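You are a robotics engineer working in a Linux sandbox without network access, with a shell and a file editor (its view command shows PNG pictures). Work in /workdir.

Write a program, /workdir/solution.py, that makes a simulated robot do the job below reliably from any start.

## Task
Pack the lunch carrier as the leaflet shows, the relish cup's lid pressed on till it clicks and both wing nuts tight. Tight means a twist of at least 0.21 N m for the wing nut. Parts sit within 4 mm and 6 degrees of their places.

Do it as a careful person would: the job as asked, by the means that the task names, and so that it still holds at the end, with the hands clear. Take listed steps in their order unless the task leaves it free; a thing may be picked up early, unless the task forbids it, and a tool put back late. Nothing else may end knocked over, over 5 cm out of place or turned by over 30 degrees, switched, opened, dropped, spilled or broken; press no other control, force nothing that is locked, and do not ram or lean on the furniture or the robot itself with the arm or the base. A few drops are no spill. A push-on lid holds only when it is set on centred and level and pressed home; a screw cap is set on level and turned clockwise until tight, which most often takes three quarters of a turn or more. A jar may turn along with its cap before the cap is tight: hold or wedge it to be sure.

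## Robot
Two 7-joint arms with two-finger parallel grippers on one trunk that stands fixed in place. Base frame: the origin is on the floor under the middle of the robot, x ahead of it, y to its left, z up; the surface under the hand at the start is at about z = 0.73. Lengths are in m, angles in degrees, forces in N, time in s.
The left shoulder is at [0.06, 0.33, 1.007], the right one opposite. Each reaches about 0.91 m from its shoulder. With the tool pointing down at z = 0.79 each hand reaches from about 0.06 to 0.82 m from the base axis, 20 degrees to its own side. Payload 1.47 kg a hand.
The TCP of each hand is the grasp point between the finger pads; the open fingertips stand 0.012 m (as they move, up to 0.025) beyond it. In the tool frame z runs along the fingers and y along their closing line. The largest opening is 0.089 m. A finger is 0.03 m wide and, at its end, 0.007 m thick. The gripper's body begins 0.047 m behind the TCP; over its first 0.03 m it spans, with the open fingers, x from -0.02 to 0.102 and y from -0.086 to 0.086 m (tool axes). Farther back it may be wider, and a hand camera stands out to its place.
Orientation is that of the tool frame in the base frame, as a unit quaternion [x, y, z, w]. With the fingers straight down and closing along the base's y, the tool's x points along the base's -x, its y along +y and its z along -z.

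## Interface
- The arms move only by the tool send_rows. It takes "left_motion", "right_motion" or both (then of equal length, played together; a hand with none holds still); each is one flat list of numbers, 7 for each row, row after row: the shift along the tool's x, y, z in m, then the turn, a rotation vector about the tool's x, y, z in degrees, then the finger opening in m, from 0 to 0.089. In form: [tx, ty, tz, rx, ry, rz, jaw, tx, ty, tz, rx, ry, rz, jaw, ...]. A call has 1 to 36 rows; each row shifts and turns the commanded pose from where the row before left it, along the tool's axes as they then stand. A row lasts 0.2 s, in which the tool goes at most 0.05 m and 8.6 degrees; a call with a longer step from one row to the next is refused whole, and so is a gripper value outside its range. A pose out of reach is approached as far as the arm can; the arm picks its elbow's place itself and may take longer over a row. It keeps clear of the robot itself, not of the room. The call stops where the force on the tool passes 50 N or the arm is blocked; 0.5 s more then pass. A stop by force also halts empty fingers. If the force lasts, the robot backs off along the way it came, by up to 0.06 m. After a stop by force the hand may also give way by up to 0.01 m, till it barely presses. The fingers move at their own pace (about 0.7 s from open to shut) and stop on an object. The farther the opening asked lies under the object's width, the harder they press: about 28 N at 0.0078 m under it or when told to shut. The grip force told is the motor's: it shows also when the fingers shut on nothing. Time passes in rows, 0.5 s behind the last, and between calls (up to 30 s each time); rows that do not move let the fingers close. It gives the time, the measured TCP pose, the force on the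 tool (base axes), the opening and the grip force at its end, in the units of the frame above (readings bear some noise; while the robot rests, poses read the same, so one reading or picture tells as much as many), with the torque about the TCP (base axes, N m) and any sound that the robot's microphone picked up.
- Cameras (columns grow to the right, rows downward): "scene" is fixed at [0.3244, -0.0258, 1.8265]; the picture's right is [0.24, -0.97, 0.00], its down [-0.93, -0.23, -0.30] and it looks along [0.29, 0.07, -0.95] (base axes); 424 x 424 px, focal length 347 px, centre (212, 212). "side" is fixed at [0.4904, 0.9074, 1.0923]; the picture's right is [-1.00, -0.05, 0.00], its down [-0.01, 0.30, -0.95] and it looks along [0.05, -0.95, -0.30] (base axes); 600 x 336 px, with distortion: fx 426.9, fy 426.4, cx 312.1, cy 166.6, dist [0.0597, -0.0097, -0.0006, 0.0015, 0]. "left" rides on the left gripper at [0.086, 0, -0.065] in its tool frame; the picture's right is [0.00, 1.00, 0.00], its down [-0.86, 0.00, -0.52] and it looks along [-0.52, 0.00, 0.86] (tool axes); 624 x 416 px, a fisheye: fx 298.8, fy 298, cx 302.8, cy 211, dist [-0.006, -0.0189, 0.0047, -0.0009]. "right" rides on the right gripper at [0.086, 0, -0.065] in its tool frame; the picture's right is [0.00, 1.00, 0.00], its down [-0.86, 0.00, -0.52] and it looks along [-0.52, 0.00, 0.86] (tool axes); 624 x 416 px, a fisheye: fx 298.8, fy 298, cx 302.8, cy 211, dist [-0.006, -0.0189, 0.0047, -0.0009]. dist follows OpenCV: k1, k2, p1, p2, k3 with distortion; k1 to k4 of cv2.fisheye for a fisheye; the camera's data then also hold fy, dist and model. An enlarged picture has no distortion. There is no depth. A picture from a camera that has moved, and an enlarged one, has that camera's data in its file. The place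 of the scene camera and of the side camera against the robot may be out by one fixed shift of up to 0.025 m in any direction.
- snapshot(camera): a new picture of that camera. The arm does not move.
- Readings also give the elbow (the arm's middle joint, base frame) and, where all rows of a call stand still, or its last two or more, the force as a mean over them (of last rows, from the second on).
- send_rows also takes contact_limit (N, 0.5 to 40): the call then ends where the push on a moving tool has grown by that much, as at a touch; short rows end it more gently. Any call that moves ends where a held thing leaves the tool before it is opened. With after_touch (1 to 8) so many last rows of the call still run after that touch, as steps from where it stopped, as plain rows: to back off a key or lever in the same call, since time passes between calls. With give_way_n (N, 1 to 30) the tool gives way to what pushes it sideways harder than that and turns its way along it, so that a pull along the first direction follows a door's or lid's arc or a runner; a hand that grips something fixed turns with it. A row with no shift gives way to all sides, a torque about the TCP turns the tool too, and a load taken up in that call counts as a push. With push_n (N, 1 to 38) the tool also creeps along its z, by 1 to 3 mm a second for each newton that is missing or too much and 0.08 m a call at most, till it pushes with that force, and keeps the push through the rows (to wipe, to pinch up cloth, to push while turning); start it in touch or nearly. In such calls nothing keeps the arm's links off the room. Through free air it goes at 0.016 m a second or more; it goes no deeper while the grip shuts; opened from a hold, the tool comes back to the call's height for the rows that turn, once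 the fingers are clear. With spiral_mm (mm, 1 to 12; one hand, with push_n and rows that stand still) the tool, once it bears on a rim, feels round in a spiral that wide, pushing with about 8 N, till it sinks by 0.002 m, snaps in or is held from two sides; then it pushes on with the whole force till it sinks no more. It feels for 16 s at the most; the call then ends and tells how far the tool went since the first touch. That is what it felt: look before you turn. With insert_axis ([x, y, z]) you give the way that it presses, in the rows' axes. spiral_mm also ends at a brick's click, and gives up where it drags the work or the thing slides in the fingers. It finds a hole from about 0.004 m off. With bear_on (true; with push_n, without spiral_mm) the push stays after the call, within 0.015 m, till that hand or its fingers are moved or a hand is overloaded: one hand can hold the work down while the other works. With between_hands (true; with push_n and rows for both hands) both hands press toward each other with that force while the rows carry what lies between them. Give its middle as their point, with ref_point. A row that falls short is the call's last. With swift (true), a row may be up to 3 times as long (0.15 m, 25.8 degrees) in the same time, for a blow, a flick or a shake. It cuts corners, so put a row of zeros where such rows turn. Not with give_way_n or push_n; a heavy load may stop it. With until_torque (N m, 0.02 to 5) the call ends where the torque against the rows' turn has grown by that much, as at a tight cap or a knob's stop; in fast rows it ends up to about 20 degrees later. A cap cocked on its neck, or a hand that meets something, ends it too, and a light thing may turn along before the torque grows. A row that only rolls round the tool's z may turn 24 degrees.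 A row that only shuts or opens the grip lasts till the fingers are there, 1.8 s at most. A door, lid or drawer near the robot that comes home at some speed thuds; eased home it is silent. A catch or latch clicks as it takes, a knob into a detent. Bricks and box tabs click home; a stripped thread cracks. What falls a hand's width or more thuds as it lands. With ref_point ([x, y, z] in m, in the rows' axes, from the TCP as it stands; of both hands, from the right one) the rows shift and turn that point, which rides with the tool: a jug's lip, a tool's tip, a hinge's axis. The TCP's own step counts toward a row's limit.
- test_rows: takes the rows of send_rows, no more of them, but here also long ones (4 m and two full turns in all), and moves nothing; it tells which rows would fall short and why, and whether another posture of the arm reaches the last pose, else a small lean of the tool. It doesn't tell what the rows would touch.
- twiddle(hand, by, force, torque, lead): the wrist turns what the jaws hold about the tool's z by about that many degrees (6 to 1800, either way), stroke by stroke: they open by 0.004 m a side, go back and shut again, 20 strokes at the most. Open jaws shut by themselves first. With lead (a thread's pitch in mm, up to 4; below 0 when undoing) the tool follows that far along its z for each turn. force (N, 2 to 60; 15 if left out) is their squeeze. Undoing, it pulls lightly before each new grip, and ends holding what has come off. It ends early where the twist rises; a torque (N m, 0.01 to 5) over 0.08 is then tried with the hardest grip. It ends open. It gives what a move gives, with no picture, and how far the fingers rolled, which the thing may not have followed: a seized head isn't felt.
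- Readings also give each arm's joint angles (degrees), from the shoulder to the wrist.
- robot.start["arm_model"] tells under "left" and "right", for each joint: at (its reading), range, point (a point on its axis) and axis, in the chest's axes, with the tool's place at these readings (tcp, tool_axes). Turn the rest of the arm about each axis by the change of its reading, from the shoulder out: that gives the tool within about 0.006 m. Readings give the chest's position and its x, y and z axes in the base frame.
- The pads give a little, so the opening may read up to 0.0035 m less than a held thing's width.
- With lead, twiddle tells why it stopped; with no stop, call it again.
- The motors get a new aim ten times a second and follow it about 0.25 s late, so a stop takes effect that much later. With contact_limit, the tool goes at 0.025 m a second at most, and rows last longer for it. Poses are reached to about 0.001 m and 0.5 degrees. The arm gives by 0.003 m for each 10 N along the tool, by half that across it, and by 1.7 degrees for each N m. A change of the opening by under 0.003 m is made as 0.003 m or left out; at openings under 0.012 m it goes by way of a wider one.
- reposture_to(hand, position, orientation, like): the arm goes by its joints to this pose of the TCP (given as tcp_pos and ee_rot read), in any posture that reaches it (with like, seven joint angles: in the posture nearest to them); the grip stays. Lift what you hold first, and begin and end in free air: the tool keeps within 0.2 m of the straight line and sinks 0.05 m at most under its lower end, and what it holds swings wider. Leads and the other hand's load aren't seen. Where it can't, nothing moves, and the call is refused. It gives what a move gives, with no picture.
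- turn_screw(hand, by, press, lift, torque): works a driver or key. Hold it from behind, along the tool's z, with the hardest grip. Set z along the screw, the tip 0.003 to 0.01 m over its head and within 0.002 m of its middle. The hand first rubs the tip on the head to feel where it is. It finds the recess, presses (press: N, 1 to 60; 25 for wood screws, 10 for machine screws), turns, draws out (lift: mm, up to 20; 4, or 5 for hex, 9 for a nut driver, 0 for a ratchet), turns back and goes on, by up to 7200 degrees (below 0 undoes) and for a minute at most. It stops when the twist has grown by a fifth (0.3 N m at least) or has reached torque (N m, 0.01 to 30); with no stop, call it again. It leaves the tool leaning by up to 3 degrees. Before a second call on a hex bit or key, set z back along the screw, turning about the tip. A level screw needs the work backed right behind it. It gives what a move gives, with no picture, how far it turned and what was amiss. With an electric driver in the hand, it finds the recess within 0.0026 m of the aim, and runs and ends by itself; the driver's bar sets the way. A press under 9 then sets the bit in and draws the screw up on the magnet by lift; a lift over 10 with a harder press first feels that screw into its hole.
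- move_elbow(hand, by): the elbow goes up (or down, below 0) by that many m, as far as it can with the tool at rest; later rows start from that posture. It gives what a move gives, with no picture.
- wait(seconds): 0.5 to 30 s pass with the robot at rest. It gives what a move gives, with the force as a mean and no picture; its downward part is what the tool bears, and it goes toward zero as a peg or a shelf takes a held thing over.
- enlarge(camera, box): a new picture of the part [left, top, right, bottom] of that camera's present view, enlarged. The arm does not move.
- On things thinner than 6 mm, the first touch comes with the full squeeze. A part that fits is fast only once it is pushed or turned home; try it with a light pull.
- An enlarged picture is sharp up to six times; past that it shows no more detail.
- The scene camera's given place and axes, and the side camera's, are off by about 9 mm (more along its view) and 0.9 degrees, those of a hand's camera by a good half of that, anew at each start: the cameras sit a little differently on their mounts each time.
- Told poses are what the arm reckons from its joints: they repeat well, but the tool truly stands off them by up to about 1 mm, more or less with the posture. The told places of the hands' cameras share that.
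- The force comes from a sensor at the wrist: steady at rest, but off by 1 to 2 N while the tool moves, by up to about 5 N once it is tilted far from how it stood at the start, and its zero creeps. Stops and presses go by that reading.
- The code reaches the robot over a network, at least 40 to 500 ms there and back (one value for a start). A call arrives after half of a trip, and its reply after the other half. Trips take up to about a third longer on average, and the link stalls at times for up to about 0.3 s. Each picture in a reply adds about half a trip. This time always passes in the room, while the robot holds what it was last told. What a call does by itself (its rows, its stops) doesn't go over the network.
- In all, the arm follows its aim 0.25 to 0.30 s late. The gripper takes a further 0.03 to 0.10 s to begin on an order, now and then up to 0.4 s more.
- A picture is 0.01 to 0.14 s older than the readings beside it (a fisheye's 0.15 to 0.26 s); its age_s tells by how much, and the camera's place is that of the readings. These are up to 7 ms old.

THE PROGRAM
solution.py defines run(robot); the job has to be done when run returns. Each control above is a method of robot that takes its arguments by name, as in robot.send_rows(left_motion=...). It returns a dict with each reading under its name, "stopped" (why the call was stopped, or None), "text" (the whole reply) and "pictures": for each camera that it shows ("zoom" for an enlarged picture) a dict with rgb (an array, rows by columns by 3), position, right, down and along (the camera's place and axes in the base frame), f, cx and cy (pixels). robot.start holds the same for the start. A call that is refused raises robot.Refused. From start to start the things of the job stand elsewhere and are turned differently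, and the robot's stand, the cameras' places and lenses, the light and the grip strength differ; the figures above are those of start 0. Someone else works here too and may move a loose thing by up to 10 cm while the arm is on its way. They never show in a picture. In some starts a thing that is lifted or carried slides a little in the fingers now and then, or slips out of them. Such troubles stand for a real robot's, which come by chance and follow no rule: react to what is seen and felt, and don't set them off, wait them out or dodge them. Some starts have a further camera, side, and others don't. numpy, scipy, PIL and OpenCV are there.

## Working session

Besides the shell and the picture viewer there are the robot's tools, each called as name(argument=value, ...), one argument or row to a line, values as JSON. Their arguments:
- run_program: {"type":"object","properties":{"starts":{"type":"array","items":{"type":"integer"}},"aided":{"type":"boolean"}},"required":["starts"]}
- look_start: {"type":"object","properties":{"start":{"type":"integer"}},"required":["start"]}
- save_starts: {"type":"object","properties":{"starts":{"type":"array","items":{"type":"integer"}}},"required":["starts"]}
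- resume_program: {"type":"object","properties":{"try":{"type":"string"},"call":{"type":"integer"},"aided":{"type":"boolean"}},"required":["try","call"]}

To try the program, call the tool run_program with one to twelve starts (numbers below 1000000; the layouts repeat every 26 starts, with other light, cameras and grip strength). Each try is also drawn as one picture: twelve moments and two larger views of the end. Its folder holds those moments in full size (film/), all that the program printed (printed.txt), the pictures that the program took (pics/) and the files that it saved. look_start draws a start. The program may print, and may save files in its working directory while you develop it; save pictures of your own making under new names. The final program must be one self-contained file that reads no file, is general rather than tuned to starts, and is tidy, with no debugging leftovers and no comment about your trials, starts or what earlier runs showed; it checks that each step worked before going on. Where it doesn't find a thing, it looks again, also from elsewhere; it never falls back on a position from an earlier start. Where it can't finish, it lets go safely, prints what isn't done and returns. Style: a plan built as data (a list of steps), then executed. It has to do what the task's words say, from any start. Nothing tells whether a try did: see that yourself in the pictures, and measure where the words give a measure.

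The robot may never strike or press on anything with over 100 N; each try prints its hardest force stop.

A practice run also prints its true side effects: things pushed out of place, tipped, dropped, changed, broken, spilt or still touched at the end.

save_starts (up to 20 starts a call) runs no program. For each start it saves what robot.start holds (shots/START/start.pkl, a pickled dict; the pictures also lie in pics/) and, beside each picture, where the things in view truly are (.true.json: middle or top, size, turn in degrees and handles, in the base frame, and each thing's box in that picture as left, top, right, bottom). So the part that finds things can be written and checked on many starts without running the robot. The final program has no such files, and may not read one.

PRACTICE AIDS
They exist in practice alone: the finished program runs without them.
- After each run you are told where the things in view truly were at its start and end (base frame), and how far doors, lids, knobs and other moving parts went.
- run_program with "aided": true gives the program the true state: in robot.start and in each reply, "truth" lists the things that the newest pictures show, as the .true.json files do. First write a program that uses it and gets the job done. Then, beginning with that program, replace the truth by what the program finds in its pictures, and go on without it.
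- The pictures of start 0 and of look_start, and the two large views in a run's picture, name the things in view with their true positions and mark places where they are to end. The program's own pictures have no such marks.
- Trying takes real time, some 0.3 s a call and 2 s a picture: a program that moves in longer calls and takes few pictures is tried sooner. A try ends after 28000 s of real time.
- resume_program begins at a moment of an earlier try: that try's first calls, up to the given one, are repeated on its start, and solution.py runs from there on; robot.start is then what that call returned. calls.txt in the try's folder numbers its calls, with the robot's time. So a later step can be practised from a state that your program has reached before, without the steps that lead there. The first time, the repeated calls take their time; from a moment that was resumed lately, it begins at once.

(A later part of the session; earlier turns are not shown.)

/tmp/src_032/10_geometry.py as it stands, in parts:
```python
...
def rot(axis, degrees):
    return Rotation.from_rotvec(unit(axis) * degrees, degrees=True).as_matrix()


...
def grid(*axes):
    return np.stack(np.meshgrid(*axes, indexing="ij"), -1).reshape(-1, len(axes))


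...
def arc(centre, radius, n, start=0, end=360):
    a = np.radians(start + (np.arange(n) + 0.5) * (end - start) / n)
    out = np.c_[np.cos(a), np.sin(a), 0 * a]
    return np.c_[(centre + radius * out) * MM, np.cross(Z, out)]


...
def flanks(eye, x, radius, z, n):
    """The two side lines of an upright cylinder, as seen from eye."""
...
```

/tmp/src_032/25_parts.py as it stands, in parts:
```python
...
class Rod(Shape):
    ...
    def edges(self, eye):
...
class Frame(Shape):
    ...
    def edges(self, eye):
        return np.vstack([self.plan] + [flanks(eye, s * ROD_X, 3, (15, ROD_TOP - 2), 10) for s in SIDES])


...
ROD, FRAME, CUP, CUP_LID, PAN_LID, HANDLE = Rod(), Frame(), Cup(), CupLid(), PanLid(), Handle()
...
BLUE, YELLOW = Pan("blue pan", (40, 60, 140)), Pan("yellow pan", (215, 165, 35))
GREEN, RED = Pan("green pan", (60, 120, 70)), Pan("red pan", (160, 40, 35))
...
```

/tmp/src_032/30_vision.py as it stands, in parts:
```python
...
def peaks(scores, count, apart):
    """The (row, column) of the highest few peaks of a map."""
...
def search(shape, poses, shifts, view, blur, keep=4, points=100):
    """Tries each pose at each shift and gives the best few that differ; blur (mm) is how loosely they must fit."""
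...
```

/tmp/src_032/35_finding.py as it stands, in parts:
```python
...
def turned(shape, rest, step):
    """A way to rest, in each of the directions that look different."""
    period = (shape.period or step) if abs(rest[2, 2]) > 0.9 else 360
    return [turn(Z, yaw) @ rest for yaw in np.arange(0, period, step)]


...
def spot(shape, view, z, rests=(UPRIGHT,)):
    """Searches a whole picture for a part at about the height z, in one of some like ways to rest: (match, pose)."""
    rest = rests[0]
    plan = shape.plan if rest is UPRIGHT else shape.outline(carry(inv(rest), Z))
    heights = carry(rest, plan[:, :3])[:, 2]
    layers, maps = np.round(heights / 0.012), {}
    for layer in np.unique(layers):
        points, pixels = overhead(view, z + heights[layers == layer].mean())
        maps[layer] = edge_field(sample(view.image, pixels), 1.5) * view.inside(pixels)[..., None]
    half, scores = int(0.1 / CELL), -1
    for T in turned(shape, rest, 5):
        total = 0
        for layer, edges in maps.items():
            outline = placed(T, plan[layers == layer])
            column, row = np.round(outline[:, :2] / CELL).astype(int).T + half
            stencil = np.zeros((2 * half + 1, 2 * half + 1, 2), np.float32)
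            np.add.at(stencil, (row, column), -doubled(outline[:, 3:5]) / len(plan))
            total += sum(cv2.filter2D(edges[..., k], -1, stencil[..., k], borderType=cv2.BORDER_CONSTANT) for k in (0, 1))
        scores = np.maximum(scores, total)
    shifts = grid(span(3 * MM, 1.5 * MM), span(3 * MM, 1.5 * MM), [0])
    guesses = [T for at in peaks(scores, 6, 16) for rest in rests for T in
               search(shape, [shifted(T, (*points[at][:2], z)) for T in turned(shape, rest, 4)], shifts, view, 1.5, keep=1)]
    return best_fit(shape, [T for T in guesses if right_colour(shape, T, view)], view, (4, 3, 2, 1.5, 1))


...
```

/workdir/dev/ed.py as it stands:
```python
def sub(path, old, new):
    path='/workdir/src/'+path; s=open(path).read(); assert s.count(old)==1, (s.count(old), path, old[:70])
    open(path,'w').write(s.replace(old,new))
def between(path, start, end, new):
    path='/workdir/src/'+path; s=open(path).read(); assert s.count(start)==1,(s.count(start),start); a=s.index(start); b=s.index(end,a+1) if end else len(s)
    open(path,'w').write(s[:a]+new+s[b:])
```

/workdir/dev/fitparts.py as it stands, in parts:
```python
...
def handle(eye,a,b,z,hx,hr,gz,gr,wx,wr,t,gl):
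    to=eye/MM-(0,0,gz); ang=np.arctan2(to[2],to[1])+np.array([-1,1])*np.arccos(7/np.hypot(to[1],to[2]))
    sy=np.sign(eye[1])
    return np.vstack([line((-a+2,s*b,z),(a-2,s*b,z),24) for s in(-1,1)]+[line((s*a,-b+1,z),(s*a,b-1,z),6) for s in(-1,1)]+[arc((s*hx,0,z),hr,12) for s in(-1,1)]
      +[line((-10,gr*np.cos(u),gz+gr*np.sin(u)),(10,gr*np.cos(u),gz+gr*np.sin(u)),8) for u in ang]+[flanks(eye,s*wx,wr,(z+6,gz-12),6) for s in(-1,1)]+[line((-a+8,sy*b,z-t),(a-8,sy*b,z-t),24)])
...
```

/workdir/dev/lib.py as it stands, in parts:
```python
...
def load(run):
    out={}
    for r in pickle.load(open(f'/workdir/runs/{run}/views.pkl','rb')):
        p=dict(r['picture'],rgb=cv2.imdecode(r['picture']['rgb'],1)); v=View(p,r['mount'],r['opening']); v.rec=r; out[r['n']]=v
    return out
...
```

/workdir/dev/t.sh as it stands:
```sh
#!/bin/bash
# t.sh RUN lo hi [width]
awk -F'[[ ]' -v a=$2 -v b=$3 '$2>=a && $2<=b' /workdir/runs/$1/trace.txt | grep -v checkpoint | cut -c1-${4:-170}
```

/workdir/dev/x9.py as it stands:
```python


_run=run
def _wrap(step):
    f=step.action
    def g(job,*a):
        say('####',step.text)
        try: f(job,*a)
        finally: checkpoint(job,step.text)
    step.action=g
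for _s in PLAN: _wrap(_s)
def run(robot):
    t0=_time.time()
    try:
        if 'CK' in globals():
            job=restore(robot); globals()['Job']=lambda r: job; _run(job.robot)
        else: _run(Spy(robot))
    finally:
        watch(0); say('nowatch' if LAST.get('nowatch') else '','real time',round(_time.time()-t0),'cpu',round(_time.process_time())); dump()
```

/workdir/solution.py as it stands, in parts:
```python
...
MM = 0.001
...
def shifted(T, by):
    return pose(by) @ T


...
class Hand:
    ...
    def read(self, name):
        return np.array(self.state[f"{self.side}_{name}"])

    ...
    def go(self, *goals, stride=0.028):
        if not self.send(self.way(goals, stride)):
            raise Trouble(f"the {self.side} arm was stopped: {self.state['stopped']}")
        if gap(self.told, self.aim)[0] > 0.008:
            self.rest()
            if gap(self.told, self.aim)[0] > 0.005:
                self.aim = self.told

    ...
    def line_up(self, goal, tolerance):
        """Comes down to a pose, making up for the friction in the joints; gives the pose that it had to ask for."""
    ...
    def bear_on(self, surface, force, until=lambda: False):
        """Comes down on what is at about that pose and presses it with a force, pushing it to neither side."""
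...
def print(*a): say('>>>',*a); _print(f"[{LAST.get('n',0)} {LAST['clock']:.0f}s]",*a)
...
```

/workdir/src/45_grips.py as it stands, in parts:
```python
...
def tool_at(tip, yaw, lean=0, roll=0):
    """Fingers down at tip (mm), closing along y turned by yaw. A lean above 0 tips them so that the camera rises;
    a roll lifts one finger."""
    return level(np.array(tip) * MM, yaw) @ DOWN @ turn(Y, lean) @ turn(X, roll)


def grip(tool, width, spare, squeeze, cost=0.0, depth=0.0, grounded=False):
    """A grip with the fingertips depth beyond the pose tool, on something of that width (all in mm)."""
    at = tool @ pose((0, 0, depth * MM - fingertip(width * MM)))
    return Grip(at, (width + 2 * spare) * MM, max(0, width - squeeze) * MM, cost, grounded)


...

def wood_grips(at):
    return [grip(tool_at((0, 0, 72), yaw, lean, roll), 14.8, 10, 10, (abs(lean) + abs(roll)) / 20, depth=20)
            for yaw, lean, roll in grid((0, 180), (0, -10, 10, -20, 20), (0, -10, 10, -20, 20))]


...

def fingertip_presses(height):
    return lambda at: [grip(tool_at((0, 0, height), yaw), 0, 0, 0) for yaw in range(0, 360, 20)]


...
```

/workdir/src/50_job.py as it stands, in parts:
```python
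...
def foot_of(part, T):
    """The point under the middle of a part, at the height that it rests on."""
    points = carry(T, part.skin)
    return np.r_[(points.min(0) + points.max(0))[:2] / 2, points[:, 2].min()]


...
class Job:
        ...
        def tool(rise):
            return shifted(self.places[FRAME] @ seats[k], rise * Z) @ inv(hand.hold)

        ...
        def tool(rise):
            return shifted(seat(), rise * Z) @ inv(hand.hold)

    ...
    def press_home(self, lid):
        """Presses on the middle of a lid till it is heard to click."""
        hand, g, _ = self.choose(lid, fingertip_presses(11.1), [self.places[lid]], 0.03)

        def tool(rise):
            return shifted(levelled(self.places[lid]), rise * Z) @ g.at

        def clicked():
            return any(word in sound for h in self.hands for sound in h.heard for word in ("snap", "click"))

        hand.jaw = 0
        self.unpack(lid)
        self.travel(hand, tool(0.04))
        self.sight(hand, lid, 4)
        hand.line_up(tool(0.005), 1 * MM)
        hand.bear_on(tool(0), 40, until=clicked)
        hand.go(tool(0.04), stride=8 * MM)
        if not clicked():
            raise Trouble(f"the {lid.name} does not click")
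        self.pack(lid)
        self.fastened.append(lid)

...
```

```bash
cd /workdir; dev/t.sh 035_start118 243 375 140; echo; dev/t.sh 036_start108 278 400 170; tail -1 runs/036_start108/trace.txt
```

```text
[243 414s] follow red pan [540.7 -69.2 851.3] y2.5 t0.4 q0.82 frame [540.3 -68.7 730.1] y-177.5 t0.0
[243 414s] #### set the relish cup in the red pan
[243 414s] == relish cup left grip [ 0.  -0.  30.7] y-20.0 t180.0 at [678.5 163.6 738.5] y0.0 t0.6
[250 430s] sight relish cup [677.1 163.5 738.8] y0.0 t0.4 q0.97
[250 430s] == relish cup left grip [ 0.  -0.  30.7] y-20.0 t180.0 at [677.1 163.5 738.8] y0.0 t0.4
[254 436s] sight relish cup [676.7 163.8 738.8] y0.0 t0.5 q0.87
[256 440s] feel True tool [676.5 163.8 769.7] y-20.4 t179.6 F [0.1 0.2 0.3]
[257 441s] closed l [676.4 163.7 769.8] y-20.4 t179.6 lag [-0.1  0.3 -0.3] F [-0.1  0.   0.2] M [0.   0.   0.02] jaw 45.2 18.4
[260 444s] hold vs plan [-0.1  0.1 -0.3  0.1 -0.3  0.4] q0.87 jaw 45.2 18.4
[265 453s] sight red pan [540.5 -70.6 851.5] y2.5 t0.7 q0.74
[269 457s] hold vs plan [-0.1  0.  -0.3  0.  -0.3  0.4] q0.85 jaw 45.2 18.1
[270 457s] sight red pan [540.5 -70.4 851.7] y2.5 t0.5 q0.79
[279 471s] lined [ 0.   0.1 -0.4] asked [ 0.8 -0.2  0.2]
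[280 475s] feel False load [540.9 -70.6 859.9] y-40.3 t0.2 F [-0.3  0.1  0.7]
[285 480s] sight relish cup [540.8 -70.9 859.5] y-40.3 t0.4 q0.90
[285 480s] #### set the lid on the relish cup
[285 480s] == relish cup lid left grip [-0.5  3.  25.6] y-80.0 t172.0 at [738.2  85.  736.7] y0.0 t1.5
[290 490s] sight relish cup lid [735.4  86.8 738.7] y-0.0 t0.4 q0.86
[290 490s] == relish cup lid left grip [-1.5  2.6 25.6] y-60.0 t172.0 at [735.4  86.8 738.7] y-0.0 t0.4
[294 497s] sight relish cup lid [735.6  87.3 738.5] y-0.0 t0.6 q0.85
[296 501s] feel True tool [732.9  91.2 764.7] y-60.0 t171.4 F [0.5 0.1 0.1]
[297 503s] closed l [732.9  91.3 764.2] y-59.5 t171.4 lag [-1.6  0.4 -0.4] F [ 0.3 -0.1  0.3] M [0.   0.04 0.  ] jaw 52.8 18.2
[301 507s] hold vs plan [ 0.7 -1.1 -0.3  0.2 -0.1 -0.4] q0.82 jaw 52.8 17.7
[306 515s] sight relish cup [540.8 -71.3 859.8] y-40.3 t0.4 q0.92
[310 520s] hold vs plan [ 0.7 -1.2 -0.1  0.3  0.  -0.4] q0.86 jaw 52.8 17.5
[311 520s] sight relish cup [540.9 -70.8 859.8] y-40.3 t0.5 q0.85
[319 532s] lined [-0.3 -0.1  0. ] asked [0.4 1.  0.4]
[320 536s] feel False load [541.  -71.3 875.8] y0.0 t0.2 F [0.3 0.  0.6]
[325 541s] sight relish cup lid [540.9 -71.3 875.6] y0.0 t0.4 q0.93
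[325 541s] #### press the relish cup's lid home
[325 541s] == relish cup lid left grip [ 0.  -0.  34.9] y-20.0 t180.0 at [540.9 -71.3 875.6] y0.0 t0.0
[330 548s] sight relish cup lid [541.1 -71.4 875.6] y0.0 t0.3 q0.91
[333 554s] lined [0.2 0.2 0.4] asked [0. 0. 0.]
[334 556s] feel False tool [541.2 -70.8 912.6] y-19.8 t179.8 F [ 0.  -0.2  0.7]
[343 565s] SOUND ['heard: snap'] []
[343 565s] bearing l [540.9 -70.9 910.4] y-19.8 t179.1 lag [  3.6   0.8 -15.8] F [-0.2  0.5 19.5] M [0.09 0.16 0.  ] jaw 0.0 21.7
[344 567s] #### centre the relish cup in the red pan
[348 572s] sight red pan [541.  -70.8 852.1] y2.5 t0.3 q0.85
[349 572s] sight relish cup lid [538.2 -70.7 873.9] y-0.1 t4.9 q0.98
[349 572s] == relish cup lid right grip [ 0.  -0.  23.6] y-0.0 t180.0 at [538.2 -70.7 873.9] y-0.1 t4.9
[356 588s] sight relish cup lid [538.4 -68.9 873.8] y0.0 t0.0 q0.92
[356 588s] == relish cup lid right grip [ 0.  -0.  23.6] y-0.0 t180.0 at [538.4 -68.9 873.8] y0.0 t0.0
[361 596s] sight relish cup lid [538.1 -69.1 873.7] y0.0 t0.2 q0.92
[363 600s] feel True tool [537.3 -68.9 897.4] y0.2 t179.7 F [-0.7 -0.2  0.5]
[364 602s] closed r [537.5 -68.7 897.7] y0.2 t179.7 lag [-0.5 -0.4 -0.4] F [-0.5 -0.4  0.7] M [ 0.06 -0.09  0.  ] jaw 52.8 16.7
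[366 605s] feel True tool [538.9 -68.7 897.7] y0.2 t179.7 F [-0.9 -0.4  2.6]
[372 613s] sight red pan [540.6 -68.8 851.4] y2.4 t0.8 q0.86
[373 613s] sight relish cup lid [539.6 -68.3 873.1] y-0.0 t4.8 q0.97
[373 613s] #### set the pan lid on the red pan
[373 613s] == pan lid left grip [ 0.  -0.  35.4] y-80.0 t180.0 at [735.4 284.6 739.5] y0.0 t0.6

[278 0s] #### set the relish cup in the red pan
[285 492s] seek relish cup z738 q0.80 [730.1 211.9 761.9] y0.0 t179.8
[285 492s] survey l (0.62, 0.29) relish cup:0.57 known 9
[285 492s] == relish cup left grip [-1.9  9.  -9.2] y102.0 t24.0 at [730.1 211.9 761.9] y0.0 t179.8
[290 511s] sight relish cup [729.  212.1 761.5] y-0.0 t179.5 q0.72
[290 511s] == relish cup left grip [-1.9  9.  -9.2] y102.0 t24.0 at [729.  212.1 761.5] y-0.0 t179.5
[293 516s] sight relish cup [729.2 212.6 761.7] y-0.0 t179.5 q0.79
[295 521s] feel True tool [726.9 204.3 771.3] y-102.1 t156.4 F [-0.2 -0.1  0.1]
[296 522s] closed l [726.8 204.1 771.4] y-102.1 t156.4 lag [-0.5  0.6 -0.3] F [-0.5 -0.2  0.3] M [ 0.   -0.04 -0.02] jaw 46.0 18.8
[300 526s] hold vs plan [-0.1  0.5  0.4 -0.1  0.   0.1] q0.67 jaw 46.0 18.4
[300 526s] meeting left [ 550.   100.  1080.    89.9   -4.6    4.6] along [ 0. -1.  0.] taker along [-0.4  0.9  0.1]
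[305 543s] hold vs plan [-0.1  0.5  0.5 -0.2  0.   0.1] q0.76 jaw 46.0 18.7
[312 560s] feel True tool [ 560.2   58.9 1075.4] y46.2 t84.7 F [3.  2.6 4.1]
[313 562s] closed r [ 560.3   58.8 1075.5] y46.1 t84.7 lag [ 1.9 -0.  -0.2] F [2.8 2.3 4.1] M [-0.54 -0.3   0.58] jaw 45.2 18.5
[319 573s] hold vs plan [-2.  -0.7  0.2 -0.3  0.2 -0.2] q0.68 jaw 45.2 18.3
[324 584s] sight red pan [550.4 -74.9 851.2] y75.2 t0.3 q0.82
[327 588s] hold vs plan [-2.  -0.7  0.3 -0.3  0.2 -0.2] q0.95 jaw 45.2 18.2
[328 588s] sight red pan [550.5 -75.1 851.4] y75.2 t0.3 q0.83
[332 594s] lined [-0.  -0.  -0.5] asked [-1.2  0.4  1.4]
[333 598s] feel False load [550.9 -75.5 859.1] y20.2 t0.3 F [0.2 0.3 0.9]
[337 602s] sight relish cup [550.8 -75.2 859. ] y20.2 t0.2 q0.96
[337 602s] #### set the lid on the relish cup
[337 602s] == relish cup lid left grip [-1.5  2.6 25.6] y-60.0 t172.0 at [734.2  88.8 738.1] y-0.0 t0.6
[343 618s] sight relish cup lid [734.2  89.6 737.2] y0.0 t0.2 q0.81
[343 618s] == relish cup lid left grip [-1.5  2.6 25.6] y-60.0 t172.0 at [734.2  89.6 737.2] y0.0 t0.2
[347 624s] sight relish cup lid [734.2  89.7 737.5] y0.0 t0.3 q0.78
[349 628s] feel True tool [732.2  93.1 763.8] y-60.1 t171.7 F [-0.3 -0.3  0.4]
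[350 629s] closed l [732.2  93.1 763.8] y-60.1 t171.7 lag [-0.6  0.1 -0.8] F [-0.4 -0.6  0.5] M [ 0.08 -0.05  0.03] jaw 52.8 19.4
[353 632s] hold vs plan [ 0.2 -0.4 -0.8  0.2  0.1  0.1] q0.73 jaw 52.8 18.8
[358 641s] sight relish cup [551.1 -76.3 858.6] y20.2 t0.2 q0.89
[361 644s] hold vs plan [ 0.2 -0.4 -0.6  0.2  0.1  0.1] q0.83 jaw 52.8 19.2
[362 644s] sight relish cup [550.8 -75.8 858.6] y20.2 t0.2 q0.87
[367 652s] lined [-0.2 -0.2 -0.1] asked [ 0.4 -0.5 -0.8]
[368 655s] feel False load [550.8 -75.9 874.6] y20.3 t0.1 F [-0.2 -0.6  0.9]
[373 661s] sight relish cup lid [551.3 -76.6 874.8] y20.3 t0.2 q0.90
[373 661s] #### press the relish cup's lid home
[373 661s] == relish cup lid right grip [ 0.   0.  34.9] y40.0 t180.0 at [551.3 -76.6 874.8] y20.3 t0.0
[380 676s] sight relish cup lid [550.9 -75.8 875. ] y20.3 t0.0 q0.92
[385 684s] lined [-0.3  0.3 -0.1] asked [0.7 0.3 1.6]
[386 686s] feel False tool [550.8 -75.4 911.5] y60.2 t179.8 F [-0.4  0.3  0.8]
[393 693s] SOUND ['heard: snap'] []
[393 693s] bearing r [550.9 -74.9 910.3] y60.2 t179.3 lag [  2.7   1.6 -12.8] F [-0.7 -0.5 16.5] M [-0.15  0.08  0.  ] jaw 0.0 18.8
[394 695s] #### centre the relish cup in the red pan
[398 700s] sight red pan [550.8 -75.1 851. ] y75.4 t0.4 q0.82
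[399 700s] sight relish cup lid [549.1 -77.3 873.8] y20.3 t0.6 q0.96
[399 700s] == relish cup lid right grip [ 0.   0.  23.6] y20.0 t180.0 at [549.1 -77.3 873.8] y20.3 t0.6
[1099 1872s]  real time 2209 cpu 84
```

```bash
cd /workdir; python - <<'E'
exec(open('/workdir/dev/ed.py').read())
sub('50_job.py','''        hand.line_up(tool(0.005), 1 * MM)
        hand.bear_on(tool(0), 40, until=clicked)
        hand.go(tool(0.04), stride=8 * MM)
''','''        asked = hand.line_up(tool(0.005), 1 * MM)
        hand.bear_on(tool(0), 40, until=clicked)
        hand.go(shifted(asked, -0.006 * Z), tool(0.04), stride=4 * MM)
''')
E
./build.sh; awk 'length>120{print FILENAME": "FNR": "length}' src/*.py; python - <<'E'
import re,collections
s=open('/workdir/solution.py').read()
c=collections.Counter(re.findall(r'[A-Za-z_]\w*',s))
print([n for n in set(re.findall(r'def (\w+)|class (\w+)|^([A-Z_]+)\b',s,re.M) and [x for t in re.findall(r'def (\w+)|class (\w+)|\b([A-Z][A-Z_]+)\b',s) for x in t if x]) if c[n]<2])
E
python -m pyflakes solution.py 2>&1 | head; awk 'length>120' src/*.py
```

```text
1998 solution.py
src/25_parts.py: 111: 123
src/35_finding.py: 69: 122
src/35_finding.py: 73: 124
src/45_grips.py: 30: 126
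src/45_grips.py: 35: 123
src/50_job.py: 211: 122
src/50_job.py: 444: 122
['BORDER_REPLICATE', 'INTER_LINEAR', 'MORPH_ELLIPSE', 'MORPH_OPEN', 'BORDER_CONSTANT', 'run']
python3.13: No module named pyflakes
        return np.vstack([self.plan, flanks(eye, 0, 26.5, (1, 10), 4), arc((0, 0, 0), 26.5, 44), arc((0, 0, 0), 23.2, 44)])
            total += sum(cv2.filter2D(edges[..., k], -1, stencil[..., k], borderType=cv2.BORDER_CONSTANT) for k in (0, 1))
               search(shape, [shifted(T, (*points[at][:2], z)) for T in turned(shape, rest, 4)], shifts, view, 1.5, keep=1)]
    return [grip(tool_at(rot(Z, side + off) @ (54, 0, 29), side + off + flip, lean), 4, 9, 10, abs(off) / 30 + abs(lean) / 20)
    return lambda at: [grip(tool_at(rot(Z, yaw) @ (aside, 0, height + 0.27 * abs(lean)), yaw, lean), width, spare, squeeze,
        for yaw, ahead, aside in grid((0, -30, 30, -60, 60, -100, 100, -140, 140, 180), (0.062, 0.1), (0, -0.045, 0.045)):
        return [shifted(T, home - foot_of(part, T)) for home in homes if np.hypot(*(others - home)[:, :2].T).min() > 0.04]
```

```bash
cd /workdir; python - <<'E'
exec(open('/workdir/dev/ed.py').read())
sub('25_parts.py','''        return np.vstack([self.plan, flanks(eye, 0, 26.5, (1, 10), 4), arc((0, 0, 0), 26.5, 44), arc((0, 0, 0), 23.2, 44)])
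''','''        return np.vstack([self.plan, flanks(eye, 0, 26.5, (1, 10), 4)] + [arc((0, 0, 0), r, 44) for r in (26.5, 23.2)])
''')
sub('35_finding.py','''            total += sum(cv2.filter2D(edges[..., k], -1, stencil[..., k], borderType=cv2.BORDER_CONSTANT) for k in (0, 1))
''','''            for k in (0, 1):
                total += cv2.filter2D(edges[..., k], -1, stencil[..., k], borderType=cv2.BORDER_CONSTANT)
''')
sub('35_finding.py','''    guesses = [T for at in peaks(scores, 6, 16) for rest in rests for T in
               search(shape, [shifted(T, (*points[at][:2], z)) for T in turned(shape, rest, 4)], shifts, view, 1.5, keep=1)]
''','''    feet = [(*points[at][:2], z) for at in peaks(scores, 6, 16)]
    guesses = [T for foot in feet for rest in rests for T in
               search(shape, [shifted(T, foot) for T in turned(shape, rest, 4)], shifts, view, 1.5, keep=1)]
''')
sub('45_grips.py','''    return [grip(tool_at(rot(Z, side + off) @ (54, 0, 29), side + off + flip, lean), 4, 9, 10, abs(off) / 30 + abs(lean) / 20)
''','''    """Grips on a pan's wall, about midway between its lugs."""
    return [grip(tool_at(rot(Z, side + off) @ (54, 0, 29), side + off + flip, lean), 4, 9, 10,
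                 abs(off) / 30 + abs(lean) / 20)
''')
sub('45_grips.py','''    return lambda at: [grip(tool_at(rot(Z, yaw) @ (aside, 0, height + 0.27 * abs(lean)), yaw, lean), width, spare, squeeze,
                            abs(lean) / 20 + abs(aside) / 8)
''','''    """Grips across an upright round part, with the fingertips at that height."""
    return lambda at: [grip(tool_at(rot(Z, yaw) @ (aside, 0, height + 0.27 * abs(lean)), yaw, lean),
                            width, spare, squeeze, abs(lean) / 20 + abs(aside) / 8)
''')
sub('45_grips.py','''def wood_grips(at):
''','''def wood_grips(at):
    """Grips across the wooden bar of an upright handle."""
''')
sub('45_grips.py','''def fingertip_presses(height):
''','''def fingertip_presses(height):
    """The shut fingers standing on the middle of a part of that height."""
''')
sub('50_job.py','''        for yaw, ahead, aside in grid((0, -30, 30, -60, 60, -100, 100, -140, 140, 180), (0.062, 0.1), (0, -0.045, 0.045)):
''','''        yaws = 0, -30, 30, -60, 60, -100, 100, -140, 140, 180
        for yaw, ahead, aside in grid(yaws, (0.062, 0.1), (0, -0.045, 0.045)):
''')
sub('50_job.py','''        return [shifted(T, home - foot_of(part, T)) for home in homes if np.hypot(*(others - home)[:, :2].T).min() > 0.04]
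''','''        return [shifted(T, home - foot_of(part, T)) for home in homes
                if np.hypot(*(others - home)[:, :2].T).min() > 0.04]
''')
E
awk 'length>120{print FILENAME": "FNR": "length}' src/*.py; ./build.sh dev/hooks.py dev/x9.py; cp -r src /tmp/src_037; python - <<'E'
exec(open('/workdir/dev/lib.py').read())
V=load('035_start118')
for n,v in V.items():
    if n<25 and v.lens is not None:
        print(n,[(p.name,round(spot(p,v,.738)[0],2)) for p in (YELLOW,RED,CUP,HANDLE)])
E
```

```text
2135 solution.py
8 [('yellow pan', np.float64(0.85)), ('red pan', np.float64(0.82)), ('relish cup', np.float64(0.9)), ('handle', np.float64(0.2))]
19 [('yellow pan', 0), ('red pan', np.float64(0.69)), ('relish cup', np.float64(0.79)), ('handle', np.float64(0.57))]
23 [('yellow pan', 0), ('red pan', 0), ('relish cup', np.float64(0.25)), ('handle', np.float64(0.24))]
```

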